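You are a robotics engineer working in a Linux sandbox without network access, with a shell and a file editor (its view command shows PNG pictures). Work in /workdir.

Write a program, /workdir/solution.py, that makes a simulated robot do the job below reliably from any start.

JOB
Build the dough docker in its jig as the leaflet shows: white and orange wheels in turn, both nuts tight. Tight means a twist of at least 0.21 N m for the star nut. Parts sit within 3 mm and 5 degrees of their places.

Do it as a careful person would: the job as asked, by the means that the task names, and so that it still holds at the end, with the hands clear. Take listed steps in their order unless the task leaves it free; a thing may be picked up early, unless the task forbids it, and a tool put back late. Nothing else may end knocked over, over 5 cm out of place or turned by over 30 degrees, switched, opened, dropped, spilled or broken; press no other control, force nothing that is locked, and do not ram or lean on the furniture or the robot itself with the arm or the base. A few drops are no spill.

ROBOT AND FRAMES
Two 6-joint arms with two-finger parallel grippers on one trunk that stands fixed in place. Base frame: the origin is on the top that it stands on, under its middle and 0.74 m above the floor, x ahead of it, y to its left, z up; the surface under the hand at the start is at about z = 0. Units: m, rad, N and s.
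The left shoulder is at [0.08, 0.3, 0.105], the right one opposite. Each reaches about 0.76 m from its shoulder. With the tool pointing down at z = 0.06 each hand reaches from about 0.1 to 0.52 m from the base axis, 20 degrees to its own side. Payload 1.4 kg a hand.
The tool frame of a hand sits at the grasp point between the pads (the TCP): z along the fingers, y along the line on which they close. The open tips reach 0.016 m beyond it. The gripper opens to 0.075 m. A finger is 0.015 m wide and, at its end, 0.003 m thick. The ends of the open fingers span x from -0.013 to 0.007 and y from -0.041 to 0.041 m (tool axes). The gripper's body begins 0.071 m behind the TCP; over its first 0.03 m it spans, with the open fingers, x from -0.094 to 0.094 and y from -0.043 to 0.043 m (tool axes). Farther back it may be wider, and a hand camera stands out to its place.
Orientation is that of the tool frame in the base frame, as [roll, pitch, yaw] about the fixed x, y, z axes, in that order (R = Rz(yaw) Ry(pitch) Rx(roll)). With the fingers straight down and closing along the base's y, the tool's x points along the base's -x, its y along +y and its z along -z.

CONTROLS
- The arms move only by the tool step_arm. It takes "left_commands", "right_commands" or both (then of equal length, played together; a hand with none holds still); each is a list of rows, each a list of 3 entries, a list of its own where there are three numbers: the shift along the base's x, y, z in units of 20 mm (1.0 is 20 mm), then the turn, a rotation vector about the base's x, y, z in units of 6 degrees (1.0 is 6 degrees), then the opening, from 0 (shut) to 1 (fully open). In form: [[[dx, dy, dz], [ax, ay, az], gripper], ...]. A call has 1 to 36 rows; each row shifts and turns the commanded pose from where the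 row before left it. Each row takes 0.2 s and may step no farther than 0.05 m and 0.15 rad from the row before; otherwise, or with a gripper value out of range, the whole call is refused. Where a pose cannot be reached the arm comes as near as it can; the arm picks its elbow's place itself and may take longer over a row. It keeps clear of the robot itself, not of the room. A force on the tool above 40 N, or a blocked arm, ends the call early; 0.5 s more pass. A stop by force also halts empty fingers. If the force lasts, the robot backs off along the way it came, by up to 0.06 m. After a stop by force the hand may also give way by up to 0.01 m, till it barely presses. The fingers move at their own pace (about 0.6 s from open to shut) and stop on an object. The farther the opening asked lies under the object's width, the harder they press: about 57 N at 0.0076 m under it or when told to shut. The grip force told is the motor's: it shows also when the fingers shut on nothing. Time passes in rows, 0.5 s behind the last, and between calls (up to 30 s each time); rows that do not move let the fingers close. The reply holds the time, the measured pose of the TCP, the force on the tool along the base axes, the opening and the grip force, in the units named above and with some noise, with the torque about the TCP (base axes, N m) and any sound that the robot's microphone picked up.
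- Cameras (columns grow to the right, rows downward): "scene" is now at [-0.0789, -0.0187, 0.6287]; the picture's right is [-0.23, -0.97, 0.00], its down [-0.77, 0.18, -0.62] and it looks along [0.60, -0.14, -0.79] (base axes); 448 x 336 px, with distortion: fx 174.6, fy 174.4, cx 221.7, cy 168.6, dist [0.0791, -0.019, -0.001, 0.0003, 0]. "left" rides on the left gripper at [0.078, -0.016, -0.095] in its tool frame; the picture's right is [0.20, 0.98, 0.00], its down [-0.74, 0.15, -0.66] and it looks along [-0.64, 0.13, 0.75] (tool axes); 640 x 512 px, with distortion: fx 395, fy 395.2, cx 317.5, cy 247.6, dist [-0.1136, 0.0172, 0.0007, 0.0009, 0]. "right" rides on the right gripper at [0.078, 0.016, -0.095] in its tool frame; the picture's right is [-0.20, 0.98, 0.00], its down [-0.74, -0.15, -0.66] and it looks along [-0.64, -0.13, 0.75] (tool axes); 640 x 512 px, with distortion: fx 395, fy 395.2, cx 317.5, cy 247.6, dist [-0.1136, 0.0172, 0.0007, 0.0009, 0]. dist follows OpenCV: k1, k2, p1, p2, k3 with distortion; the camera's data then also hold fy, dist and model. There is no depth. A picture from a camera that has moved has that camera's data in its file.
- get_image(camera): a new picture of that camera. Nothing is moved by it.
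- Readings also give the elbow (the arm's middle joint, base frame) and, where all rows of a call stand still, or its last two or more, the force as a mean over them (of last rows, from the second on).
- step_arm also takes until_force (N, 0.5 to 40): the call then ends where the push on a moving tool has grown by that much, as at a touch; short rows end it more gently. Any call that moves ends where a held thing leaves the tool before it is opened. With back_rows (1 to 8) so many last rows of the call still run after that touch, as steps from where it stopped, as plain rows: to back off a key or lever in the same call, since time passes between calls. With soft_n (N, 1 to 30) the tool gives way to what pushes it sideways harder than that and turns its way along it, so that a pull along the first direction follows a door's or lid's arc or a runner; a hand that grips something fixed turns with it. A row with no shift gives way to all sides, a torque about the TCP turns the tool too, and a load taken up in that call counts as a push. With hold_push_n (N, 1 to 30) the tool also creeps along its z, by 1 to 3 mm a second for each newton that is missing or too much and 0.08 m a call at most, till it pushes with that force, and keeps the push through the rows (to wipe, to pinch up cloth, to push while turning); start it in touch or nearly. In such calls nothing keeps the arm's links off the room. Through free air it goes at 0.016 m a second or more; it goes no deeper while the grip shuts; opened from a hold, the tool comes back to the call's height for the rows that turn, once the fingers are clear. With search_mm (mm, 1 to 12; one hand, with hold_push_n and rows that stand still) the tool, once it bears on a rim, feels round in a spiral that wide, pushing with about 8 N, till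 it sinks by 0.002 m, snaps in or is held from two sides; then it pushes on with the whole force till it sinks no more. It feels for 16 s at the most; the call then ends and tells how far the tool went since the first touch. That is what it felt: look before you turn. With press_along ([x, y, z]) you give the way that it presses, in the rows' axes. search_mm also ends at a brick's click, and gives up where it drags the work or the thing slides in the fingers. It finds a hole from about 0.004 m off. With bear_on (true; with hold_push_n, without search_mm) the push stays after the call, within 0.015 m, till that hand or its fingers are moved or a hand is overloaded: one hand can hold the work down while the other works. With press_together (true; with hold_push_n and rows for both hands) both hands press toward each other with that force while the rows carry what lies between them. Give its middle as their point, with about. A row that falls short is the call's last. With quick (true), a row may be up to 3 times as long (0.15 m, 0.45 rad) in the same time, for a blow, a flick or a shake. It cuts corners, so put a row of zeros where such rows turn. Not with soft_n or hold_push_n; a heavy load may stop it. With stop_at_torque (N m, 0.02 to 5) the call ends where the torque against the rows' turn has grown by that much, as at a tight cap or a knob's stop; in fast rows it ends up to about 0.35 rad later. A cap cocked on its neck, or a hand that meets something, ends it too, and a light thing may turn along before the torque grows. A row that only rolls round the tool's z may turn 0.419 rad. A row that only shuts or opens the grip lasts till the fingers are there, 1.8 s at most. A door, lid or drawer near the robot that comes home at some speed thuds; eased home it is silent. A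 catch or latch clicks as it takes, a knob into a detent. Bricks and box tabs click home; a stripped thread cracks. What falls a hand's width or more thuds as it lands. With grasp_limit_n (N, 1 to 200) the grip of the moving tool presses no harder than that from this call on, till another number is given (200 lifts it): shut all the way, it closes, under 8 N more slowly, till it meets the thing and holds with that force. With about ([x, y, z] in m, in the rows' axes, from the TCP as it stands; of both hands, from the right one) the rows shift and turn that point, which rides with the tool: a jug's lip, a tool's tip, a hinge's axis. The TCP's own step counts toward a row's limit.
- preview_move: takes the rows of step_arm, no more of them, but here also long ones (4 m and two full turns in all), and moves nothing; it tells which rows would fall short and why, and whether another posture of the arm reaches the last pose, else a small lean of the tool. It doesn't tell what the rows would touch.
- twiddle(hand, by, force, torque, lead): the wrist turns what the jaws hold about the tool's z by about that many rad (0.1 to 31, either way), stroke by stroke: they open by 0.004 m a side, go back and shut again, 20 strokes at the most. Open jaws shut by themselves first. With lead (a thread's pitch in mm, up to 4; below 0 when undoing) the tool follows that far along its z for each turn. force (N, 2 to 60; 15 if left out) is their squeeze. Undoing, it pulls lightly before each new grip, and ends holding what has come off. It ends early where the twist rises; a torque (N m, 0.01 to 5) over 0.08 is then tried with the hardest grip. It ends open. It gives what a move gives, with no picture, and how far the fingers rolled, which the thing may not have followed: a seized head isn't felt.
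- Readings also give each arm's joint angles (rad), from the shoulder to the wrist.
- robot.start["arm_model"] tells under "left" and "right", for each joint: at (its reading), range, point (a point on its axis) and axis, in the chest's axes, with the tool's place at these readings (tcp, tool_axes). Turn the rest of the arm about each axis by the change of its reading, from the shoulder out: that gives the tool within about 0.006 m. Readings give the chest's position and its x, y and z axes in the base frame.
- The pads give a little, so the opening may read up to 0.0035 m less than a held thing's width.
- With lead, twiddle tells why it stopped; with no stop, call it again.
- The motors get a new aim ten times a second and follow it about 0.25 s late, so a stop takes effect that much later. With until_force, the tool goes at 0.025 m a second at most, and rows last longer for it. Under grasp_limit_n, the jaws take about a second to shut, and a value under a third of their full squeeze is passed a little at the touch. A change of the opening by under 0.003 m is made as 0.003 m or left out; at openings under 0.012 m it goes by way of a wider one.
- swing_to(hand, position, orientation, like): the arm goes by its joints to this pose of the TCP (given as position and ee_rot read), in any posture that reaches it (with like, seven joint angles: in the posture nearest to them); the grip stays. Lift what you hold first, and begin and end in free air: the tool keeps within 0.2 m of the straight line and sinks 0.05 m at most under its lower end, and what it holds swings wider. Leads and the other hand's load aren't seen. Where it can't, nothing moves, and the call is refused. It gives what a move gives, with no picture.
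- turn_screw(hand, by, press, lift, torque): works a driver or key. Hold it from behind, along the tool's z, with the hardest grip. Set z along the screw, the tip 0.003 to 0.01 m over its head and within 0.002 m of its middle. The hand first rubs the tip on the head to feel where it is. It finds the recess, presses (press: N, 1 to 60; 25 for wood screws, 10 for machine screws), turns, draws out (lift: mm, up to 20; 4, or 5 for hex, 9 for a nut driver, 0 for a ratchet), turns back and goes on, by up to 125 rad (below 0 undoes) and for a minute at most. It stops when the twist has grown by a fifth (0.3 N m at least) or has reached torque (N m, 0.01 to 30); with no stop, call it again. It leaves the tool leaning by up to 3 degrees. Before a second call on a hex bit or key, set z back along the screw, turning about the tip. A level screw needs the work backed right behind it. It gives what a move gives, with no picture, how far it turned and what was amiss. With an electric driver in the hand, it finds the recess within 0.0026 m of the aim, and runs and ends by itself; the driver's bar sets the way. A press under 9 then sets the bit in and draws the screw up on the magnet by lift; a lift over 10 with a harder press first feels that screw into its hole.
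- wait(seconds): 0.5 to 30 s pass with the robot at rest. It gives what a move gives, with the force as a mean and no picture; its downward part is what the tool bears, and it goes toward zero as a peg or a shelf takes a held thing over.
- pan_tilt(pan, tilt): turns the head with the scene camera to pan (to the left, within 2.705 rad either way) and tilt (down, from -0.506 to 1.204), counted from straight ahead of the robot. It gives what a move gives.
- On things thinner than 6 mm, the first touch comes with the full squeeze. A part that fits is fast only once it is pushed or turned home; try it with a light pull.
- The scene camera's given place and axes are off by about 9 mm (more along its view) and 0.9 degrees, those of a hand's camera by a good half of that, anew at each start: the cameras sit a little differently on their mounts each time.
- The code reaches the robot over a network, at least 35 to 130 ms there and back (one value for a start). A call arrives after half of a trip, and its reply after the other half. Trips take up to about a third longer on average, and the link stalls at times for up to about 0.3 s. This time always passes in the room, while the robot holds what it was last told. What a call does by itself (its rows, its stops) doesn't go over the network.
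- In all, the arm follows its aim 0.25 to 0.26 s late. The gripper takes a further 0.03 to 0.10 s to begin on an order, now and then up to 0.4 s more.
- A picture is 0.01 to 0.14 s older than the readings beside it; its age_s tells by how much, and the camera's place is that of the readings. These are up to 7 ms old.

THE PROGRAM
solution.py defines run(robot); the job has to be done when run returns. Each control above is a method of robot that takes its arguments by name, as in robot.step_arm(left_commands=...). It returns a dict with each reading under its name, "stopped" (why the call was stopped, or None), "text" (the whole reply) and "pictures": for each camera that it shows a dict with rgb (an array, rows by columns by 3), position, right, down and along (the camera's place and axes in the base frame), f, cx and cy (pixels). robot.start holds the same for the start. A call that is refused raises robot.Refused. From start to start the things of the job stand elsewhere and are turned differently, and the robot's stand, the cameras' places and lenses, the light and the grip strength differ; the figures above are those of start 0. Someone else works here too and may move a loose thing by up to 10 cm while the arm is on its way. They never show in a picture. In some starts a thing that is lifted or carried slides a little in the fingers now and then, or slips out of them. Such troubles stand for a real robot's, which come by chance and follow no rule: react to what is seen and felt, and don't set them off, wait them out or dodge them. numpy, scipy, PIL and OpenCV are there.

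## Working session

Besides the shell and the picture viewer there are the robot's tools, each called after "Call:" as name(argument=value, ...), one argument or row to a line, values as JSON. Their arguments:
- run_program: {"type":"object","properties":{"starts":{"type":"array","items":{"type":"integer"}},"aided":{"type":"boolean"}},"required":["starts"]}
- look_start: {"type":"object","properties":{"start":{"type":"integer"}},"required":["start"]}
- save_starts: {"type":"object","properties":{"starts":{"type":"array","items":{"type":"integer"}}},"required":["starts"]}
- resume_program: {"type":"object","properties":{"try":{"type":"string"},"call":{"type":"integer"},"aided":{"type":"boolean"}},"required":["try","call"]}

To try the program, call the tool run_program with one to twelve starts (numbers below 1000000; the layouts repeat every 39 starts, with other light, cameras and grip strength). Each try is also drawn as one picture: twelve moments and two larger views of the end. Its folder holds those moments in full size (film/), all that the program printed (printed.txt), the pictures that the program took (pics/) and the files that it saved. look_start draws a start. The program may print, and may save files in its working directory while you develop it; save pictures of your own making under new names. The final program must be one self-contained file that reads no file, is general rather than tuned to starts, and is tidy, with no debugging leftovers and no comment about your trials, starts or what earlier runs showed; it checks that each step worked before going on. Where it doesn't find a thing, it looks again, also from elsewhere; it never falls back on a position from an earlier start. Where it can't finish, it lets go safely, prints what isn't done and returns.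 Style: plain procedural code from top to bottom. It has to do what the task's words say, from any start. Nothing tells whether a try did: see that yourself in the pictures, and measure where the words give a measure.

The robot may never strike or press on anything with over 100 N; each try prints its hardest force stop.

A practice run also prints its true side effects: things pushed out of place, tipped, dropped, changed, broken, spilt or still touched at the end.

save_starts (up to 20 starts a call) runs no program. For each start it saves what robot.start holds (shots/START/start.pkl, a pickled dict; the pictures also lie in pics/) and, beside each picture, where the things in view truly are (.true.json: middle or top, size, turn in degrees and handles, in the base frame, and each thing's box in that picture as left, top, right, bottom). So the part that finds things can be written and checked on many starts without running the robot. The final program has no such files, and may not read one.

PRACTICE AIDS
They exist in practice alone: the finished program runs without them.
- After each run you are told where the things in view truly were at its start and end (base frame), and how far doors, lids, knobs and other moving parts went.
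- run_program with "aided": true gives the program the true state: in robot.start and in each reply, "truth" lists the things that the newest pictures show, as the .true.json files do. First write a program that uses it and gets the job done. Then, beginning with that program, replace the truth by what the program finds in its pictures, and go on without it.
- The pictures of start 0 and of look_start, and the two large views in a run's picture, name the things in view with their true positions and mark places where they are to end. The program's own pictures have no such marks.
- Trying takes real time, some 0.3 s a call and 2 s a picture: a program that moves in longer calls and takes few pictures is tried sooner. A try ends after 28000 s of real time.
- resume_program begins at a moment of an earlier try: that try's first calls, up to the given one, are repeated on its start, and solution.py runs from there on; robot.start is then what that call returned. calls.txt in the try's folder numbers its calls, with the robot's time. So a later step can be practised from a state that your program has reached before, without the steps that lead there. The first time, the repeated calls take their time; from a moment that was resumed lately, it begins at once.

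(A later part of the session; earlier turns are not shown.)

```bash
cd /workdir && diff src_028/g_survey.py src/g_survey.py | tail -80; cat dev/h.py; cat dev/x_quick.py; cat dev/mk.sh
```

```text
116a117,130
> def find_turn(views, handle):
>     """Turns the handle on its peg as the pictures show it."""
>     poses, votes = spun(handle["pose"], np.arange(-180, 180, 4) * DEG), 0
>     grip = apply(poses, box(np.arange(0.04, 0.12, 0.01), (-0.007, 0, 0.007), [0.056])).reshape(-1, 3)
>     for view in views:
>         pixels = to_pixels(view, grip)
>         u, v = (pixels * in_picture(pixels)[:, None]).round().astype(int).T
>         votes += (colour_map(view, "blue")[v, u] * in_picture(pixels)).reshape(len(poses), -1).sum(1)
>     best, spread = poses[votes.argmax()], np.diag([0.004, 0.004, 0.002, 0.01, 0.01, 0.05])
>     fits = [fit_near(view, "handle", "blue", best, 0.006, [0], spread, in_the_way(view, [handle])) for view in views]
>     if any(fits):
>         handle["pose"] = spun(best, np.median([difference(best, fit["pose"])[5] for fit in fits if fit]))
> 
> 
126a141,142
>     for handle in loose("handle", "blue"):
>         find_turn(views, handle)
148c164
<     return q[clearance(hand, q, 0.075, load=load_of(hand), floor=LOW_THINGS) > margin] if len(q) else q
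---
>     return q[rooms(hand, q, ARM[hand]["width"], load=load_of(hand), floor=LOW_THINGS).min(0) > margin] if len(q) else q
179,183c195,200
<         if list_things(views):
<             break
<     if views:
<         map_table(views)
<     return len(WORLD["things"]) == 13
---
>         if views:
>             complete = list_things(views)
>             map_table(views)
>             if complete:
>                 return True
>     return False
187c204
<     """Calibrates the arms that can reach the jig and finds the things."""
---
>     """Calibrates the arms that can reach the jig and finds the things. False if it does not find the jig."""
195,205c212,224
<     for hand in HANDS:
<         if WORLD["jig"] is not None and np.linalg.norm(WORLD["jig"][:3, 3] - BASE[hand]) > 0.6:
<             continue
<         own = sweep(robot, hand)
<         views += own
<         WORLD["things"].clear()
<         calibrate_on_table(own)
<         WORLD["hands"].append(hand)
<         list_things(views)
<         map_table(views)
<         if WORLD["jig"] is not None:
---
>     for shift in (0, 0.22, -0.12):
>         for hand in HANDS:
>             if hand in WORLD["hands"] or WORLD["jig"] is not None and gap(WORLD["jig"], pose(BASE[hand])) > 0.6:
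>                 continue
>             views += sweep(robot, hand, shift)
>             WORLD["things"].clear()
>             calibrate_on_table([view for view in views if view["hand"] == hand])
>             list_things(views)
>             if WORLD["jig"] is None:
>                 follow(robot, hand, joint_line(hand, joints(hand), PARKED[hand]))
>                 continue
>             WORLD["hands"].append(hand)
>             map_table(views)
208c227,229
<         park(robot, hand)
---
>             park(robot, hand)
>     if WORLD["jig"] is None:
>         return False
215a237
>     return True

# ======== dev harness
import pickle,time,traceback,builtins,sys,os
np.set_printoptions(precision=2,suppress=True,linewidth=200)
DEV={'calls':0,'truth':{},'pics':[],'t':0.,'out':open('log.txt','w'),'stops':0}
def print(*a,**k): builtins.print('[%d %.0fs]'%(DEV['calls'],DEV['t']),*a,file=DEV['out'],flush=True,**k)
say=builtins.print
class Proxy:
    def __init__(s,r): s.r=r; s.start=r.start; s.Refused=r.Refused
    def __getattr__(s,n):
        def call(**k):
            DEV['calls']+=1
            r=getattr(s.r,n)(**k)
            DEV['t']=r.get('time_s',DEV['t']); DEV['last']=r
            if r.get('truth'): DEV['truth']=r['truth']
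            for line in r['text'].split('\n'):
                if any(w in line.lower() for w in('sound','heard','thud','click','slip','left the','crack')): print('!!',line[:200])
            if r.get('stopped'): print('!! stopped',r['stopped'])
            return r
        return call
_make_view=make_view
def make_view(hand,picture):
    v=_make_view(hand,picture); v['fits']=[]
    d=dict(call=DEV['calls'],hand=hand,slack=v['slack'],width=v['width'],truth=DEV['truth'],errors=ERRORS[hand].copy(),tag=DEV.get('tag',''))
    os.makedirs('p',exist_ok=True); pickle.dump(dict(d,pic=dict(picture)),open('p/%04d.pkl'%DEV['calls'],'wb')); DEV['pics'].append(dict(d,fits=v['fits'])); return v
_refine=refine
def refine(view,model,*a,**k):
    f=_refine(view,model,*a,**k)
    if f and 'fits' in view: view['fits'].append([np.float32(x) for x in f['debug'][:4]]); del view['fits'][:-12]
    return f
def light(v): return {k:x for k,x in v.items() if k not in('colours','rgb','fits')}
def checkpoint(extra=None):
    arm={h:{k:(x if k!='reply' else {a:b for a,b in x.items() if a!='pictures'}) for k,x in dict(a,errors=ERRORS[h]).items()} for h,a in ARM.items()}
    WORLD["rack"]=IN_RACK; pickle.dump((arm,WORLD,[light(v) for v in VIEWS],DEV['calls'],extra),open('ck_%d.pkl'%DEV['calls'],'wb')); print('checkpoint')
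def restore(path):
    arm,w,vs,DEV['calls'],extra=pickle.load(open(path,'rb'))
    for h in HANDS: ARM[h].clear(); ARM[h].update(arm[h]); ARM[h].setdefault('tones',[ARM[h].get('table')]*5); e=ARM[h].pop('errors'); ERRORS[h][:]=0; ERRORS[h][:len(e)]=e
    WORLD.update(w); IN_RACK[:]=w.get("rack",[]); VIEWS[:]=vs; return extra
def dump():
    for p in DEV['pics']:
        s=1.5; im=cv2.resize(np.asarray(pickle.load(open('p/%04d.pkl'%p['call'],'rb'))['pic']['rgb']),None,fx=s,fy=s,interpolation=cv2.INTER_CUBIC)
        for f in p.pop('fits')[-12:]:
            if f is None: continue
            for u,n,d,c in zip(*f):
                x,y=((u+0.5)*s-0.5).round().astype(int)
                if 0<=x<im.shape[1] and 0<=y<im.shape[0]: im[y,x]=(0,255,0) if abs(d)<0.7 and c>0.4 else (255,0,0) if c>0.4 else (255,255,0)
        im=np.ascontiguousarray(im[::-1,::-1,::-1]); cv2.putText(im,'%d %s %s'%(p['call'],p['hand'][0],p['tag']),(5,im.shape[0]-8),0,0.8,(255,255,255),2)
        cv2.imwrite('v_%04d.jpg'%p['call'],im,[1,93,cv2.IMWRITE_JPEG_SAMPLING_FACTOR,cv2.IMWRITE_JPEG_SAMPLING_FACTOR_444])
def mm(t,o): return difference(t,o)*np.r_[[1000]*3,[1/DEG]*3]
def show_cal():
    sd=np.sqrt(np.diag(np.linalg.inv(WORLD['normal'])))
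    for i,h in enumerate(HANDS):
        e=ERRORS[h]; s=sd[30*i:30*i+30].reshape(5,6); print(h,'off',e[0]/DEG,s[0]/DEG,'flex',e[1]/DEG,'bl',e[2]/DEG,'mount',e[3,:3]*1000,s[3,:3]*1000,e[3,3:]/DEG,'foot',e[4,:3]*1000,e[4,3:5]/DEG)
    print('jig',WORLD['jig'][:2,3]*1000,heading(WORLD['jig'])/DEG,np.array([s['surprise'] for v in VIEWS for s in v['sightings'] if s['of jig']]).round())
def vs_truth():
    T={}
    for p in DEV['pics']:
        for t in p['truth'] or []: T[tuple(t['centre'])]=t
    if not T: return
    C=np.array(list(T))
    for k in WORLD['things']:
        c=apply(k['pose'],SHAPES[k['kind']]['middle']); i=np.linalg.norm(C-c,axis=1).argmin(); print('   ',k['kind'],k['colour'],C[i]*1000,(c-C[i])*1000)
job=run
def main(robot): job(robot)
def run(robot):
    t=time.time()
    try: main(Proxy(robot))
    except Exception: e=traceback.format_exc(); print(e); say(e[-600:])
    checkpoint(); dump(); say('calls',DEV['calls'],'sim %.0f real %.0f cpu %.0f'%(DEV['t'],time.time()-t,time.process_time()),'MB',__import__('resource').getrusage(0).ru_maxrss//1024)
LAGS=[]
_play=play
def play(robot,hand,commands):
    m0=ARM[hand]['motors'].copy(); ok=_play(robot,hand,commands)
    if ok: LAGS.append((DEV['calls'],hand,m0,np.array(commands),backward(hand,read_pose(ARM[hand]['reply'],hand),as_read=True),np.r_[ARM[hand]['reply'][hand+'_contact_force'],ARM[hand]['reply'][hand+'_moment']]))
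    return ok
_dump=dump
def dump(): _dump(); pickle.dump(LAGS,open('lags.pkl','wb'))
def truth(name): return [(np.array(t['centre'])*1000,t['yaw'],t['tilt']) for t in DEV['truth'] or [] if name in t['name']]
def things(kind): return [t for t in WORLD['things'] if t['kind']==kind]
def feel(h): r=ARM[h]['reply']; return np.r_[r[h+'_contact_force'],r[h+'_moment']]
def aim_error(robot,h,bolt,hole):
    if not robot.start.get('truth') and not DEV['truth']: return ''
    look(robot,h); p=held_pose(h); k=ARM[h]['held']['kind']; c=apply(p,SHAPES[k]['middle'])
    T=[t for t in DEV['truth'] or [] if k in t['name']]; B=[t for t in DEV['truth'] or [] if 'long bolt' in t['name']]
    if not T or not B: return 'no truth'
    t=min(T,key=lambda t:np.linalg.norm(t['centre']-c)); off=(c-apply(p,hole))[:2]
    B=min(B,key=lambda t:np.linalg.norm(t['centre'][:2]-bolt['seat'][:2,3]))
    e=(np.array(t['centre'][:2])-off-B['centre'][:2])@turn(Z,azimuth_of(tool_pose(h)))[:2,:2]
    return 'true %.1f %.1f z %.1f lean %d'%(*e*1000,(t['centre'][2]-c[2])*1000,B['tilt'])
def tighten(robot,nut,height): return True
_travel=travel
def travel(robot,hand,goal):
    ok=_travel(robot,hand,goal)
    if not ok: print('NO ROUTE',hand,joints(hand),goal,traceback.extract_stack()[-2].name)
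    return ok
_look_around=look_around
def look_around(robot,shift):
    print('look around'); checkpoint(); r=_look_around(robot,shift); print('  found',len(WORLD['things'])); return r
#!/bin/bash
cd /workdir; cat src/*.py dev/h.py dev/$1.py > solution.py; python3 -m py_compile solution.py && wc -l solution.py
```

```bash
cd /workdir && cat src/f_plan.py src/h_grip.py
```

```text
# ---------------------------------------------------------------- keeping clear of things

LOW_THINGS = 0.055  # whatever else lies about near the parts is lower than this
MIRROR = {"left": np.ones(6), "right": np.array([-1, 1, 1, 1, -1, -1])}
PARKED = {hand: MIRROR[hand] * [0.6, -0.5, 0.1, 1.3, 0, 0] for hand in HANDS}
OTHER = {"left": "right", "right": "left"}
# Points on the robot: on the wrist's motors in the frame of the fourth link, all others in the tool frame.
MOTOR_SKIN = thinned(shape(lathe((31, 38), (31, 94), sides=12),
                           lathe((33, -38), (33, 38), sides=12)[:, [0, 2, 1]] - 74 * X)["skin"], 0.014)
WRIST_SKIN = thinned(shape(box((-94, 10), (-50, 50), (-100, -59)), lathe((30, -190), (30, -100), sides=12) - 44 * X)["skin"],
                     0.011)
CAMERA_SKIN = thinned(shape(box((72, 104), (0, 32), (-122, -88)),
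                            np.vstack([box([-15], (-4, 4), (-132, -124)), box([80], (12, 20), (-112, -104))]))["skin"], 0.011)
FINGER_SKIN = np.vstack([thinned(FINGERS[1]["skin"], 0.009), FINGERS[1]["skin"][FINGERS[1]["skin"][:, 2] > 0]])


def aimed(point, azimuth, tilt, pad=(0, 0, 0)):
    """Tool poses that bring a point of the pads to a point, pointing down and by `tilt` toward the azimuth."""
    return pose(point, turn(Z, azimuth) @ turn(Y, np.pi - tilt)) @ pose(-np.asarray(pad, float))


def raised(t, height):
    return pose(np.multiply.outer(height, Z)) @ t


def heading(t):
    return np.arctan2(t[..., 1, 0], t[..., 0, 0])


def placed_things(but=()):
    """Shapes and poses of the jig and of all known things that no hand holds."""
    skipped = list(but) + [arm["held"] for arm in ARM.values()]
    things = [(SHAPES[thing["kind"]], thing["pose"]) for thing in WORLD["things"]
              if not any(thing is other for other in skipped)]
    return things + [(SHAPES["jig"], WORLD["jig"])] * (WORLD["jig"] is not None and "jig" not in skipped)


def room_at(points, obstacles, far=0.04):
    """Distance of points to the nearest obstacle, up to `far`."""
    flat = points.reshape(-1, 3)
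    room = np.full(len(flat), far)
    low, high = flat.min(0), flat.max(0)
    for model, where in obstacles:
        middle = apply(where, model["middle"])
        if np.linalg.norm(middle - np.clip(middle, low, high)) < np.linalg.norm(model["half"]) + far:
            local = apply(inverse(where), flat)
            outside = np.linalg.norm(np.maximum(np.abs(local - model["middle"]) - model["half"], 0), axis=1)
            near = np.flatnonzero(outside < room)
            room[near] = np.minimum(room[near], np.maximum(distance_to(model, local[near]), outside[near] - 1e-9))
    return room.reshape(points.shape[:-1])


def rod_distance(points, a, b):
    a, along = a[..., None, :], (b - a)[..., None, :]
    share = np.clip(((points - a) * along).sum(-1) / (along * along).sum(-1), 0, 1)
    return np.linalg.norm(points - a - share[..., None] * along, axis=-1)


def cell_of(points):
    """Row and column in the maps of the table, which have cells of a centimetre."""
    return np.clip((points[..., 1] * 100 + 100).astype(int), 0, 199), np.clip((points[..., 0] * 100).astype(int), 0, 79)


def room_from_robot(hand, q, own):
    """How far points of the tool frame stay from the robot itself, as it reckons it, while the other arm is parked."""
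    tools, places, _ = chain(hand, q - ERRORS[hand][0], as_read=True)
    other_tool, other, _ = chain(OTHER[hand], PARKED[OTHER[hand]], as_read=True)
    rods = [(base + [-0.01, -0.06, 0.04], base + [-0.01, 0.06, 0.04], 0.058) for base in BASE.values()]
    rods += [(places[:, 1], places[:, 2], 0.046), (0 * Z, [-0.06, 0, 0.65], 0.06), (other[0], other[2], 0.07),
             (other[2], other[3], 0.08), (other[3], other_tool[:3, 3], 0.13)]
    points = apply(tools, own)
    return np.min([rod_distance(points, a, b).min(1) - radius for a, b, radius in rods], axis=0)


def rooms(hand, q, width, but=(), load=None, floor=None):
    """The room to the table, the leaflets, the things and the robot (rows) for sets of joint angles (columns).

    A load is given by points in the tool frame. Fingers and load stay above `floor`. Without one they may go low,
    but rather not where the table is not bare.
    """
    tools, places, _ = chain(hand, q)
    wrists = pose(places[:, 4], tools[:, :3, :3] @ TOOL_AT_ZERO.T @ turn(X, -q[:, 5]) @ turn(Z, -q[:, 4]))
    bulk = np.vstack([WRIST_SKIN, CAMERA_SKIN * [1, -1 if hand == "left" else 1, 1]])
    slim = np.vstack([(FINGER_SKIN + width / 2 * Y) * [1, side, 1] for side in (-1, 1)] + [load] * (load is not None))
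    points = np.concatenate([apply(tools, slim), apply(tools, bulk), apply(wrists, MOTOR_SKIN)], axis=1)
    cells, heights, n = cell_of(points), points[..., 2], len(slim)
    from_table = heights - np.where(WORLD["bare"][cells], 0.008, LOW_THINGS)
    from_table[:, :n] = (heights[:, :n] - floor if floor is not None
                         else np.where(WORLD["bare"][cells][:, :n], 1, np.maximum(from_table[:, :n], 0.002)))
    before_leaflets = WORLD["wall"][cells[0]] + 0.25 * heights - points[..., 0] - 0.005
    doubt = np.r_[np.clip(0.1 * (0.005 - slim[:, 2]), 0, 0.004), [0.004] * len(bulk), [0.007] * len(MOTOR_SKIN)]
    from_things = room_at(points, placed_things(but)) - doubt
    return np.vstack([np.min([from_table, before_leaflets, from_things], axis=2),
                      room_from_robot(hand, q, np.vstack([slim, bulk])[::2])])


def load_of(hand):
    """Points on the thing that a hand holds, in the tool frame."""
    thing = ARM[hand]["held"]
    return None if thing is None else apply(thing["in hand"], thinned(SHAPES[thing["kind"]]["skin"], 0.006))


def route(hand, start, goal, margin=0.015):
    """Stops in joint space that lead from one posture to another; None if there are none.

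    Each kind of room has to grow from what it is at the ends. The way over the things is tried first, then random ones.
    """
    def room(q):
        return rooms(hand, q, ARM[hand]["width"], load=load_of(hand), floor=LOW_THINGS - margin)

    def is_free(a, b):
        key = tuple(np.r_[a, b])
        if key not in known:
            q = np.linspace(a, b, int(np.abs(b - a).max() / 0.025) + 2)
            ways = np.linalg.norm(forward(hand, q)[:, :3, 3] - forward(hand, [[start], [goal]])[..., :3, 3], axis=2)
            needed = (ends[..., None] - 0.002 + np.multiply.outer([0.4, 0.15, 0.12, 0.15], ways)).min(1)
            known[key] = (room(q) > np.minimum(needed, margin)).all()
        return known[key]

    known, ends, lifts = {}, room(np.array([start, goal])), (0, 0.12, 0.25, 0.45, 0.7, 1.0)
    for first, last, unfold in sorted(((a, b, c) for a in lifts for b in lifts for c in (0, 0.4, 0.8)), key=sum):
        up, down = start - first * np.eye(6)[1], goal - last * np.eye(6)[1]
        stops = np.maximum([start, up] + [(up + down) / 2 - unfold * np.eye(6)[2]] * (unfold > 0) + [down, goal], LOW + 0.03)
        if is_free(*stops[:2]) and is_free(*stops[-2:]) and all(map(is_free, stops[1:-2], stops[2:-1])):
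            return stops
    random, trees = np.random.default_rng(0), ([[start]], [[goal]])
    for side in np.arange(600) % 2:
        path = trees[side][random.integers(len(trees[side]))]
        stop = path[-1] + random.normal([0, -0.4, -0.2, 0, 0, 0], 1) * 0.1 * len(path)
        if joint_margin(hand, stop) > 0.05 and is_free(path[-1], stop):
            trees[side].append(path + [stop])
            for back in sorted(trees[1 - side], key=lambda back: back[-1][1])[:2]:
                if is_free(stop, back[-1]):
                    print("detour", len(path), len(back))  # DEV
                    return np.array(path + [stop] + back[::-1])[::1 - 2 * side]
    return None


def follow_route(robot, hand, goal):
    stops = route(hand, joints(hand), goal) if joint_margin(hand, goal) > 0 else None
    if stops is None:
        return False
    legs = [joint_line(hand, a, b) for a, b in zip(stops, stops[1:]) if np.abs(b - a).max() > 1e-6]
    reset_command(robot, hand)
    return not legs or follow(robot, hand, np.vstack(legs + [goal]))


def park(robot, hand):
    return np.abs(joints(hand) - PARKED[hand]).max() < 0.1 or follow_route(robot, hand, PARKED[hand])


def travel(robot, hand, goal):
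    """Takes the arm through free air to these joint angles, once the other one is out of the way."""
    return park(robot, OTHER[hand]) and follow_route(robot, hand, goal)


# ---------------------------------------------------------------- choosing how to hold a part

TIP = np.array([0.0003, 0, 0.0155])  # the middle of the fingertips' ends, which are 11 mm wide
JIG_TOP, BOLT_TOP = 0.018, 0.16
# width: between the pads; turns: how many turned poses look alike; azimuths, tilts: of the hand, in degrees;
# spots: x and z on the part of the fingertips' lowest corner. The first tilts and spots are liked best.
GRIPS = {
    "bolt": dict(width=0.008, turns=4, azimuths=range(0, 360, 15), tilts=(16, 10, 20), spots=[(0, 0.086)]),
    "side arm": dict(width=0.0237, turns=2, azimuths=(0, 180), tilts=(24, 18, 30, 12, 36),
                     spots=[(0, 0.001), (-0.025, 0.001), (0.025, 0.001)]),
    "wheel": dict(width=0.03, turns=10, azimuths=range(0, 360, 36), tilts=(22, 28, 16, 34), spots=[(0, 0.0135)]),
    "handle": dict(width=0.0176, turns=1, azimuths=range(0, 360, 15), tilts=(30, 25, 35, 40, 45, 50),
                   spots=[(0, 0.066), (0, 0.076)]),
    "nut": dict(width=0.03, turns=6, azimuths=range(30, 360, 60), tilts=(22, 16, 28, 34), spots=[(0, 0.004)]),
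}
# What goes where, in the leaflet's order: kind, colour, x and z in the jig's frame.
STEPS = ([("bolt", None, x, 0.01) for x in POCKETS[::-1]] + [("side arm", "blue", np.mean(POCKETS), 0.018)]
         + [("wheel", ("white", "orange")[i % 2], POCKETS[0], 0.026 + 0.022 * i) for i in range(5)]
         + [("handle", "blue", POCKETS[1], 0.026), ("side arm", "blue", np.mean(POCKETS), 0.138)]
         + [("nut", "black", x, 0.146) for x in POCKETS[::-1]])


def seat_of(step):
    return WORLD["jig"] @ pose([step[2], 0, step[3]])


def spun(t, angle):
    """A pose turned about its own z."""
    return t @ pose(rotation=turn(Z, angle))


def azimuth_of(tool):
    """The level direction, square to the closing of the jaws, that leads away from the hand's camera."""
    return np.arctan2(-tool[..., 0, 1], tool[..., 1, 1])


def holds_of(azimuths, tilts, spots, skews=(0,), **_):
    """Tool poses in the frame of a part that they hold, azimuth by azimuth, and how little each is liked."""
    a, t, s, k = np.indices((len(azimuths), len(tilts), len(spots), len(skews))).reshape(4, -1)
    tilt, skew, (x, z) = np.take(tilts, t) * DEG, np.take(skews, k) * DEG, np.take(spots, s, axis=0).T
    pad = 0.003 * np.clip(tilt / (15 * DEG), -1, 1)
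    point = np.c_[x, 0 * x, z + (0.0055 - np.abs(pad)) * np.abs(np.sin(tilt))]
    holds = spun(np.eye(4), np.take(azimuths, a) * DEG) @ aimed(point, skew, tilt, TIP + np.outer(pad, X))
    return holds, 0.2 * t + 0.5 * (s > 0) + np.abs(skew) / (10 * DEG)


def opening(kind, hold=np.eye(4)):
    """How wide the jaws open to take a part."""
    return GRIPS[kind]["width"] + 0.012 + 0.045 * abs(hold[0, 1]) * (kind == "side arm")


def hover_height(thing, tool):
    """How far over its grip the hand waits before it takes a thing, and lifts the thing afterwards."""
    top = max(apply(thing["pose"], SHAPES[thing["kind"]]["skin"])[:, 2].max(), 0.022)
    return top + 0.016 - apply(tool, TIP)[..., 2]


def entry_height(kind, seat):
    """How far over its seat a part is about to meet its pocket or its bolts."""
    return (JIG_TOP if kind == "bolt" else BOLT_TOP) - seat[2, 3]


def columns(hand, tools, heights, width, but):
    """Joint margins and room to spare for tool poses (rows) that are raised by several heights (columns)."""
    q = backward(hand, raised(tools[:, None], heights))
    margin = joint_margin(hand, q)
    room = np.full(margin.shape, -1.0)
    able = margin.min(1) > 0.04
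    if able.any():
        room[able] = rooms(hand, q[able].reshape(-1, 6), width, but).min(0).reshape(able.sum(), -1)
    return margin, room


def strain(margin, room):
    """A cost that grows as the joints near their stops and as the room runs out."""
    cost = (0.12 / np.maximum(margin, 0.01)) ** 2 + (0.008 / np.maximum(room + 0.002, 1e-4)) ** 2
    return np.where((margin > 0.04) & (room > 0), cost, np.inf)


def picking_cost(hand, thing, tools):
    heights = np.outer(hover_height(thing, tools), [0, 0.5, 1])
    margin, room = columns(hand, tools, heights, opening(thing["kind"]), [thing])
    return strain(margin.min(1), room.min(1))


def placing_cost(hand, thing, seat, tools):
    """The cost of tool poses that seat a part, and how far above its seat each has to let go of it."""
    kind = thing["kind"]
    top = entry_height(kind, seat) + 0.012
    heights = np.linspace(0, top, int(top / 0.005) + 2)
    margin, room = columns(hand, tools, heights[None], opening(kind), [thing])
    room = np.minimum.accumulate(room[:, ::-1], axis=1)[:, ::-1]
    may_drop = heights < {"wheel": 0.085, "side arm": 0.085, "handle": 0.012}.get(kind, 0.001)
    cost = np.where(may_drop, strain(margin.min(1)[:, None], room) + (heights / 0.04) ** 2 + (heights / 0.066) ** 10, np.inf)
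    return cost.min(1), heights[cost.argmin(1)]


def choose_grip(thing, seat, attempt=0):
    """The cost, the hand and its pose on a part with which the part is best taken and seated.

    Later attempts come to other choices among the good ones.
    """
    grip, options = GRIPS[thing["kind"]], [(np.inf, None, None)]
    holds, dislike = holds_of(**grip)
    dislike = dislike + 2 * attempt * np.random.default_rng(attempt).random(len(holds))
    for hand in WORLD["hands"]:
        cost = picking_cost(hand, thing, thing["pose"] @ holds) + dislike
        if np.isfinite(cost).any():
            cost += np.tile(placing_cost(hand, thing, seat, seat @ holds)[0].reshape(grip["turns"], -1).min(0), grip["turns"])
            options.append((cost.min(), hand, holds[cost.argmin()]))
    return min(options, key=lambda option: option[0])


def choose_turn(hand, seat):
    """The seat turned as suits the way the part is held, and the height at which to let go; None if nothing suits."""
    thing = ARM[hand]["held"]
    turns = GRIPS[thing["kind"]]["turns"]
    seats = spun(seat, np.arange(turns) * 2 * np.pi / turns)
    cost, drop = placing_cost(hand, thing, seat, seats @ inverse(thing["in hand"]))
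    return (seats[cost.argmin()], drop[cost.argmin()]) if np.isfinite(cost.min()) else None


def choose_any_grip(thing):
    """Like choose_grip, for a flat part that is only to be moved on the table."""
    grip = dict(GRIPS[thing["kind"]], tilts=(10, 0, 20, -8, 28, -16, 35, -24, 42, -30, -35))
    if thing["kind"] == "side arm":
        grip.update(skews=(0, -15, 15, -30, 30, -45, 45))
    else:
        grip.update(skews=(0, -9, 9, -18, 18, -27, 27), spots=[(x, grip["spots"][0][1]) for x in (0, -0.005, 0.005)])
    holds, dislike = holds_of(**grip)
    costs = [picking_cost(hand, thing, thing["pose"] @ holds) + dislike for hand in WORLD["hands"]]
    which, best = np.unravel_index(np.argmin(costs), np.shape(costs))
    return costs[which][best], WORLD["hands"][which], holds[best]


def cost_beside_stack(thing):
    """The cost of taking a part when all that comes before the last of its kind stands in the jig."""
    things = WORLD["things"]
    stack = STEPS[:max(i for i, step in enumerate(STEPS) if step[0] == thing["kind"])]
    WORLD["things"] = ([other for other in things if "slot" not in other or all(step[0] != other["kind"] for step in stack)]
                       + [{"kind": step[0], "pose": seat_of(step)} for step in stack])
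    holds, dislike = holds_of(**GRIPS[thing["kind"]])
    cost = min((picking_cost(hand, thing, thing["pose"] @ holds) + dislike).min() for hand in WORLD["hands"])
    WORLD["things"] = things
    return cost


def choose_spot(hand, thing, hold):
    """A free spot on the table where a part held like this can be put down and then be taken well."""
    x, y = np.meshgrid(np.arange(0.1, 0.44, 0.02), np.arange(-0.6, 0.7, 0.02))
    spots = np.c_[x.ravel(), y.ravel(), 0 * x.ravel()]
    gaps = room_at(spots, placed_things([thing]), 0.1)
    safe = cv2.erode(WORLD["bare"].astype(np.uint8), np.ones((9, 9))) * area_between(WORLD["places"], 0)
    free = (gaps > 0.05) & (safe[cell_of(spots)] > 0)
    ahead, place = spots - BASE[hand], thing["pose"]
    cost = np.abs(np.linalg.norm(ahead, axis=1) - 0.27) - 2 * gaps + 0.2 * np.linalg.norm(spots - place[:3, 3], axis=1)
    best = (np.inf, None)
    for i in np.flatnonzero(free)[cost[free].argsort()][:60:3]:
        thing["pose"] = pose(spots[i], turn(Z, np.arctan2(ahead[i, 1], ahead[i, 0]) - azimuth_of(hold)))
        total = picking_cost(hand, thing, (thing["pose"] @ hold)[None])[0]
        total += cost_beside_stack(thing) if np.isfinite(total) else 0
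        best = min(best, (total, thing["pose"]), key=lambda option: option[0])
        if total < 8:
            break
    thing["pose"] = place
    return best[1]


def choose_drag(thing):
    """The hand, its pose with the shut fingertips on top of a part, and a shift that draws the part into the open."""
    model, best = SHAPES[thing["kind"]], (np.inf, None, None, None)
    azimuth, tilt = np.mgrid[0:360:15, 10:46:7].reshape(2, -1) * DEG
    tools = aimed(apply(thing["pose"], 2 * model["middle"] * Z), azimuth, tilt, TIP + 0.0055 * X)
    for shift in lathe((0.03, 0)):
        room = room_at(apply(thing["pose"], model["skin"]) + np.outer([0, 0.2, 0.5, 1], shift)[:, None], placed_things([thing]))
        for hand in WORLD["hands"] * int(room[1:].min() > min(room[0].min(), 0.003)):
            ends = [columns(hand, pose(way) @ tools, [[0, 0.025]], 0, [thing]) for way in (0 * shift, shift)]
            cost = strain(*np.min(ends, axis=(0, 3))) + 0.1 / room[3].min()
            best = min(best, (cost.min(), hand, tools[cost.argmin()], shift), key=lambda option: option[0])
    return best
```

```bash
cd /workdir && cat src/i_take.py src/c_motion.py
```

```text
# ---------------------------------------------------------------- taking parts

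def fit_thread(view, bolt, radius):
    """A standing bolt's pose, from the bright thread at its tip. Of two likely ones it takes the nearer."""
    model, blockers = SHAPES["thread"], in_the_way(view, [bolt])
    spread = np.diag([0.0004, 0.0004, 0.0007, radius / 0.15, radius / 0.15, 0.001])
    starts = [search(view, model, bolt["pose"], reach, [0], None, blockers) for reach in (0.003, radius)]
    fits = [refine(view, model, start, bolt["pose"], spread, blockers, 2.5) for start in starts if start is not None]
    return max([fit for fit in fits if fit and fit["score"] > 0.5], default=None,
               key=lambda fit: fit["score"] - 0.12 / radius * np.linalg.norm(tip_of(fit) - tip_of(bolt)))


def locate(view, thing, radius=0.012):
    """Finds a loose thing anew, near its known place."""
    kind, blockers = thing["kind"], in_the_way(view, [thing])
    if kind == "bolt":
        fit = fit_thread(view, thing, radius)
    elif kind == "handle":
        fit = fit_near(view, kind, "blue", thing["pose"], radius, [0], np.diag([0.02, 0.02, 0.0015, 0.01, 0.01, 0.005]), blockers)
    else:
        fit = fit_near(view, kind, thing["colour"], thing["pose"], radius, np.arange(-12, 13, 4) * DEG,
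                       standing(0.0015, 0.008), blockers)
    print("located", kind, fit and (round(float(fit["score"]), 2), mm(thing["pose"], fit["pose"])))  # DEV
    if fit:
        thing["pose"] = fit["pose"]
    else:
        WORLD["missed"].append(thing["pose"][:3, 3])
    return fit is not None


def upright(thing, height):
    """A thing's pose, set level without moving the point at this height on its axis."""
    point = apply(thing["pose"], height * Z)
    return pose(point - height * Z, turn(Z, heading(thing["pose"])))


def holding(hand):
    """Whether the jaws still have their part."""
    arm = ARM[hand]
    if arm["held"] is not None and arm["width"] < 0.5 * GRIPS[arm["held"]["kind"]]["width"]:
        print("The", arm["held"]["kind"], "has slipped out of the fingers.")
        arm["held"] = None
    return arm["held"] is not None


def held_pose(hand):
    return tool_pose(hand) @ ARM[hand]["held"]["in hand"]


def carrying(hand, where):
    """The tool pose that has the held part at this pose."""
    return where @ inverse(ARM[hand]["held"]["in hand"])


def locate_in_hand(view):
    """Finds how the held part lies between the fingers: as it was gripped or, if that fits far worse, slid or swung."""
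    if not holding(view["hand"]):
        return False
    thing = ARM[view["hand"]]["held"]
    model, gripped = SHAPES[thing["kind"]], view["tool"] @ thing["as gripped"]
    blockers = in_the_way(view, [thing, "jig"] + loose("rack", "wood"))
    pads = inverse(thing["as gripped"]) @ pose(TIP)
    shift, spin = {"bolt": (0.0008, 0.05), "handle": (0.001, 0.005), "side arm": (0.001, 0.03)}.get(thing["kind"], (0.002, 0.1))

    def fitted(start, expected, shift, swing):
        spread = np.c_[effect_of_nudge(np.eye(4), pads) * [shift, 0.0006, shift, 0.012, swing, 0.012], spin * np.eye(6)[5]]
        fit = None if start is None else refine(view, model, start, expected, spread, blockers, 5, 0.3)
        return (fit["score"], fit["pose"]) if fit else (0, None)

    score, where = fitted(view["tool"] @ thing["in hand"], gripped, shift, 0.015)
    if score < 0.66:
        guesses = [raised(gripped @ pads @ pose(rotation=turn(Y, swing * DEG)) @ inverse(pads), -slip)
                   for swing in range(-18, 19, 6) for slip in np.arange(0, 0.006 + 0.5 * model["half"][2], 0.0035)]
        yaws = np.array([-1, 0, 1]) * spin
        slid = max((fitted(search(view, model, guess, 0.008, yaws, thing["colour"], blockers), guess, 0.004, 0.1)
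                    for guess in guesses), key=lambda fit: fit[0])
        print("  wide %.2f %.2f" % (score, slid[0]), slid[1] is not None and mm(gripped, slid[1]))  # DEV
        if slid[0] > score + 0.15:
            score, where = slid
            thing["as gripped"] = inverse(view["tool"]) @ where
    print("in hand %.2f %.2f" % (score, score), where is not None and mm(gripped, where))  # DEV
    if score > 0.4:
        thing["in hand"] = inverse(view["tool"]) @ where
    return score > 0.4


def squared(in_hand, kind, height):
    """A part's pose in the hand once the shutting jaws have centred it and turned its flats to them."""
    if kind in ("side arm", "nut"):
        period = 2 * np.pi / GRIPS[kind]["turns"]
        askew = np.arctan2(in_hand[1, 1], in_hand[1, 0]) - np.pi / 2 - GRIPS[kind]["azimuths"][0] * DEG
        in_hand = spun(in_hand, (askew + period / 2) % period - period / 2)
    return pose(-apply(in_hand, height * Z)[1] * Y) @ in_hand


def lift_height(thing):
    """How far a thing goes straight up or down at its place on the table or in the rack."""
    return {"bolt": 0.03, "handle": 0.06}.get(thing["kind"], 0.025)


def take(robot, hand, thing, hold):
    """Picks a thing up with the hand at this pose on it. False if it is not there or does not come along."""
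    kind, arm, height = thing["kind"], ARM[hand], apply(hold, TIP)[2]
    set_grip(robot, hand, opening(kind, hold))
    goal = upright(thing, height) @ hold
    for _ in range(3):
        expected, hover = goal, hover_height(thing, goal)
        if not travel(robot, hand, backward(hand, raised(goal, hover))) or not locate(look(robot, hand), thing):
            return False
        goal = upright(thing, height) @ hold
        if np.linalg.norm(goal[:3, 3] - expected[:3, 3]) < 0.005:
            break
    there = slide(robot, hand, raised(goal, hover - 0.004), free=True) and slide(robot, hand, raised(goal, 0.002), free=True)
    if there:
        settle(robot, hand, goal, TIP, (1.2, 1.2, 0.7), 4)
        there = np.linalg.norm(apply(tool_pose(hand), TIP) - apply(goal, TIP)) < 0.004
    print("at grip", mm(goal, tool_pose(hand)))  # DEV
    if not there or abs(set_grip(robot, hand, 0) + 0.001 - GRIPS[kind]["width"]) > 0.004:
        set_grip(robot, hand, opening(kind, hold))
        lift(robot, hand, hover)
        return False
    thing["in hand"] = thing["as gripped"] = squared(inverse(tool_pose(hand)) @ thing["pose"], kind, height)
    arm["held"] = thing
    IN_RACK[:] = [slot for slot in IN_RACK if slot["slot"] is not thing.get("slot")]
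    for _ in range(3):
        short = thing["pose"][2, 3] + lift_height(thing) - held_pose(hand)[2, 3]
        if short > 0.006:
            lift(robot, hand, short)
            if not locate_in_hand(look(robot, hand)):
                return False
    return True


def let_go(robot, hand, where, top=0.0):
    """Opens the jaws and lifts them over the part, which is then at this pose, and over the height `top`."""
    thing = ARM[hand]["held"]
    set_grip(robot, hand, opening(thing["kind"], inverse(thing["in hand"])))
    ARM[hand]["held"], thing["pose"] = None, where
    tool = tool_pose(hand)
    lift(robot, hand, max(hover_height(thing, tool), top + 0.016 - apply(tool, TIP)[2]))


def put_down(robot, hand, where):
    """Sets the held part on the table or back in the rack."""
    thing = ARM[hand]["held"]
    if travel(robot, hand, backward(hand, carrying(hand, raised(where, lift_height(thing))))) and holding(hand):
        slide(robot, hand, carrying(hand, raised(where, -0.001)), 0.004)
        let_go(robot, hand, where)
        if "slot" in thing:
            IN_RACK.append({key: thing[key] for key in ("kind", "colour", "slot")})
        return True
    return False


def drag_out(robot, thing):
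    """Drags a flat part that the fingers cannot get round a little way over the table."""
    cost, hand, tool, shift = choose_drag(thing)
    print("drag", thing["kind"], cost, hand, shift, hand and (azimuth_of(tool) / DEG, np.arcsin(tool[2, 0]) / -DEG))  # DEV
    if not np.isfinite(cost):
        return False
    set_grip(robot, hand, 0)
    expected = thing["pose"][:3, 3]
    if not travel(robot, hand, backward(hand, raised(tool, 0.025))) or not locate(look(robot, hand), thing):
        return False
    tool = pose(thing["pose"][:3, 3] - expected) @ tool
    slide(robot, hand, raised(tool, 0.004), 0.005, free=True)
    if settle(robot, hand, raised(tool, 0.003), TIP, (1, 1, 1), 4) and press(robot, hand, tool, TIP, -2.5 * Z):
        press(robot, hand, pose(shift) @ tool, TIP, 1.5 * shift / np.linalg.norm(shift) - 2.5 * Z)
    lift(robot, hand, 0.025)
    thing["pose"] = pose(shift / 2) @ thing["pose"]
    return locate(look(robot, hand), thing, 0.025)


def move_aside(robot, thing):
    """Moves a flat part that lies awkwardly to a spot where it can be taken well."""
    for may_drag in (True, True, True, False):
        cost, hand, hold = choose_any_grip(thing)
        if np.isfinite(cost) or not (may_drag and drag_out(robot, thing)):
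            break
    spot = choose_spot(hand, thing, hold) if np.isfinite(cost) else None
    print("move aside", thing["kind"], thing["pose"][:2, 3], cost, hand, spot is not None and spot[:2, 3])  # DEV
    return spot is not None and take(robot, hand, thing, hold) and put_down(robot, hand, spot)


# ---------------------------------------------------------------- moving the soft arms
# A link stands at motor angle + offset + flex and play under gravity + backlash. A motor stops short of
# its command by a friction lag, which is learned for both directions and fed forward.

ARM = {hand: {"slack": np.zeros(6), "lag": np.zeros((2, 6)), "grip": 1.0, "held": None, "tones": []} for hand in HANDS}
BACKLASH = np.array([0.16, 0.05, 0.02, 0.03, 0.04, 0.04]) * DEG
FRICTION = np.array([0.46, 0.5, 0.5, 1.2, 0.92, 0.75]) * DEG
STIFFNESS = np.array([80, 80, 80, 10, 10, 10])  # N m per rad


def gravity_torque(hand, q):
    tool, places, axes = chain(hand, q)
    masses = ((0.9, 1, places[..., 2, :]), (0.7, 2, places[..., 3, :]), (0.6, 3, places[..., 4, :]),
              (0.8, 5, apply(tool, [-0.03, 0, -0.1])))
    return sum(9.8 * mass * (np.arange(6) <= last) * np.cross(axes, where[..., None, :] - places)[..., 2]
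               for mass, last, where in masses)


def error_causes(hand, q):
    """The factors of the first three rows of an arm's errors."""
    torque = gravity_torque(hand, q)
    return np.stack([np.ones_like(torque), torque, np.tanh(torque / 0.15)], -2)


def link_errors(hand, q, slack):
    return (ERRORS[hand][:3] * error_causes(hand, q)).sum(-2) + BACKLASH * slack


def friction_lag(hand, q, way):
    """How far commands must lead joints that move this way (+1, -1 or 0)."""
    load = gravity_torque(hand, q) * [0, 1, 1, 0, 0, 0] * DEG
    return way * (FRICTION + 0.105 * np.abs(load) + np.where(way > 0, *ARM[hand]["lag"])) + 0.03 * load


def joints(hand):
    """The links' true angles now."""
    arm = ARM[hand]
    return arm["motors"] + link_errors(hand, arm["motors"], arm["slack"])


def tool_pose(hand):
    return forward(hand, joints(hand))


def follow_motors(arm, motors):
    arm["slack"] = np.clip(arm["slack"] - (motors - arm["motors"]) / BACKLASH, -1, 1)
    arm["motors"] = motors


def take_readings(reply):
    for hand, arm in ARM.items():
        motors = backward(hand, read_pose(reply, hand), as_read=True)
        if not np.abs(motors - read_joints(reply, hand)).max() < DEG:
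            motors = read_joints(reply, hand)
        arm.setdefault("motors", motors)
        follow_motors(arm, motors)
        arm["width"] = reply[hand + "_width"]
        arm["reply"] = reply


def reset_command(robot, hand):
    """Sets the commanded pose to where the hand is, since it drifts from the sum of the rows."""
    arm, reply = ARM[hand], ARM[hand]["reply"]
    try:
        take_readings(robot.swing_to(hand=hand, position=reply[hand + "_position"], orientation=reply[hand + "_ee_rot"],
                                     like=reply[hand + "_joint angles"]))
        arm["command"] = read_pose(reply, hand)
    except robot.Refused:
        print("refused swing")  # DEV
        arm.setdefault("command", read_pose(reply, hand))


def play(robot, hand, commands):
    """Sends joint commands as rows. False if the robot cut them short."""
    arm, rows = ARM[hand], []
    for goal in forward(hand, np.clip(commands, LOW + 0.002, HIGH - 0.002), as_read=True):
        shift = goal[:3, 3] - arm["command"][:3, 3]
        spin = rotvec(goal[:3, :3] @ arm["command"][:3, :3].T)
        n = int(max(np.linalg.norm(shift) / 0.049, np.linalg.norm(spin) / 0.148)) + 1
        rows += [[(shift / n / 0.02).tolist(), (spin / n / (6 * DEG)).tolist(), float(arm["grip"])]] * n
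        arm["command"] = goal
    for first in range(0, len(rows), 36):
        reply = robot.step_arm(**{hand + "_commands": rows[first:first + 36]})
        if reply["stopped"] or "out of reach" in reply["text"]:
            print("cut short:", reply["text"][:300], reply["text"][-300:])  # DEV
            take_readings(reply)
            del arm["command"]
            reset_command(robot, hand)
            return False
    arm["reply"] = reply
    return True


def follow(robot, hand, path, free=False, boost=0.0, torque=0.0):
    """Takes the links through a path of true joint angles, one per row. A move in `free` air teaches the lag."""
    arm = ARM[hand]
    path, start, before = np.atleast_2d(path), joints(hand), arm["motors"]
    way, rest = np.zeros_like(path), start.copy()
    for i, q in enumerate(path):
        moves = np.abs(q - rest) > 0.06 * DEG
        way[i] = np.where(moves, np.sign(q - rest), way[i - 1] if i else 0)
        rest[moves] = q[moves]
    motors = path - link_errors(hand, path - ERRORS[hand][0], np.where(way, -way, arm["slack"]))
    commands = motors + friction_lag(hand, motors, way) + boost * way + torque / STIFFNESS
    if not play(robot, hand, np.vstack([commands[0] - (path[0] - start), commands, commands[-1]])):
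        return False
    for passed in motors[:-2]:
        follow_motors(arm, passed)
    take_readings(arm["reply"])
    short = (motors[-1] - arm["motors"]) * way[-1] + boost
    moved = (arm["motors"] - before) * way[-1] > 0.3 * DEG
    arm["lag"] += 0.15 * free * moved * np.clip(short, -0.5 * DEG, 0.5 * DEG) * [way[-1] > 0, way[-1] < 0]
    return True


def joint_line(hand, start, goal, speed=0.035):
    """An eased straight line in joint space, with at most `speed` metres a row."""
    tools = forward(hand, np.linspace(start, goal, 9))
    length = max(np.linalg.norm(np.diff(tools[:, :3, 3], axis=0), axis=1).sum(), 0.3 * np.abs(goal - start).max())
    n = int(1.5 * length / speed) + 2
    share = np.linspace(0, 1, n + 1)[1:, None]
    return start + (goal - start) * share ** 2 * (3 - 2 * share)


def straight_line(hand, goal, speed, start=None):
    """Joint angles along a straight line of the tool, with at most `speed` metres a row."""
    start = tool_pose(hand) if start is None else start
    shift, spin = goal[:3, 3] - start[:3, 3], rotvec(goal[:3, :3] @ start[:3, :3].T)
    n = int(max(np.linalg.norm(shift), 0.15 * np.linalg.norm(spin)) / speed) + 1
    share = np.linspace(0, 1, n + 1)[1:, None]
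    return backward(hand, pose(start[:3, 3] + share * shift, rotmat(share * spin) @ start[:3, :3]))


def slide(robot, hand, goal, speed=0.008, free=False):
    path = straight_line(hand, goal, speed)
    return np.isfinite(path).all() and follow(robot, hand, path, free)


def press(robot, hand, goal, point, force, speed=0.002):
    """Like slide, while a point of the hand bears on something with this force."""
    path = straight_line(hand, goal, speed)
    tools, places, axes = chain(hand, path)
    torque = np.cross(axes, apply(tools, point)[:, None] - places) @ force
    return np.isfinite(path).all() and follow(robot, hand, path, torque=torque)


def sink(robot, hand, point, depth):
    """Lowers a point of the hand by about a depth, in such a way that what stops it is pressed straight down."""
    q = joints(hand)
    tool, places, axes = chain(hand, q)
    slopes = np.cross(axes, apply(tool, point) - places)[:, 2]
    step = slopes / STIFFNESS
    return follow(robot, hand, q - np.outer([0.5, 1], step * depth / (slopes @ step)))


def lift(robot, hand, height):
    """Raises the hand: straight up as far as the arm can, and from there by the shoulder."""
    tool = tool_pose(hand)
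    line = straight_line(hand, pose(height * Z) @ tool, 0.008)
    able = int(np.cumprod(joint_margin(hand, line) > 0.02).sum())
    path = np.vstack([joints(hand), line[:able]])
    step = height / len(line) / max(np.linalg.norm((tool[:3, 3] - BASE[hand])[:2]) - 0.02, 0.15)
    arc = path[-1] - np.outer(np.arange(1, len(line) - able + 1), step * np.eye(6)[1])
    return follow(robot, hand, np.vstack([path[1:], arc]), free=able == len(line))


def settle(robot, hand, goal, point=(0, 0, 0.012), tolerance=(0.6, 0.6, 0.8), tries=8):
    """Brings a point of the hand to where it is at the goal pose, to within so many millimetres.

    A sticking joint cannot make a tiny step, so each try moves only the joints that help most,
    and a wrist joint takes a run-up.
    """
    weights = np.r_[1000 / np.array(tolerance), [1 / (0.8 * DEG)] * 3]
    boosts = np.zeros((2, 6))
    reset_command(robot, hand)
    for attempt in range(tries + 1):
        q = joints(hand)
        tool, places, axes = chain(hand, q)
        here = apply(tool, point)
        miss = weights * np.r_[apply(goal, point) - here, rotvec(goal[:3, :3] @ tool[:3, :3].T)]
        if not 1.5 < miss @ miss < 1000 or attempt == tries:
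            return miss @ miss < 6
        slopes = weights[:, None] * np.c_[np.cross(axes, here - places), axes].T
        best = (np.inf, None)
        for choice in range(1, 64):
            used = choice >> np.arange(6) & 1
            step = np.linalg.lstsq(slopes * used, miss, rcond=None)[0] * used
            step[:3] = np.sign(step[:3]) * np.maximum(np.abs(step[:3]), 0.22 * DEG)
            cost = ((miss - slopes @ step) ** 2).sum() + ((slopes * used * 0.1 * DEG) ** 2).sum()
            best = min(best, (cost, step), key=lambda option: option[0])
        step = best[1] * min(1, 3 * DEG / (np.abs(best[1]).max() + 1e-9))
        run_up = np.sign(step) * (np.abs(step) < 0.35 * DEG) * (np.arange(6) > 2) * 0.6 * DEG
        path = [q + step - run_up] * 3 * int(run_up.any()) + [q + step - run_up / 2, q + step]
        if not follow(robot, hand, path, True, np.where(step > 0, *boosts)):
            return False
        short = (q + step - joints(hand)) * np.sign(step)
        boosts += 0.6 * np.clip(short, -0.3 * DEG, 0.3 * DEG) * [step > 0, step < 0]


def set_grip(robot, hand, width, force=200):
    """Opens the jaws to a width, or shuts them with at most this force."""
    ARM[hand]["grip"] = min(width / 0.075, 1.0)
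    rows = {hand + "_commands": [[[0, 0, 0], [0, 0, 0], float(ARM[hand]["grip"])]]}
    take_readings(robot.step_arm(grasp_limit_n=force, **rows))
    return ARM[hand]["width"]
```

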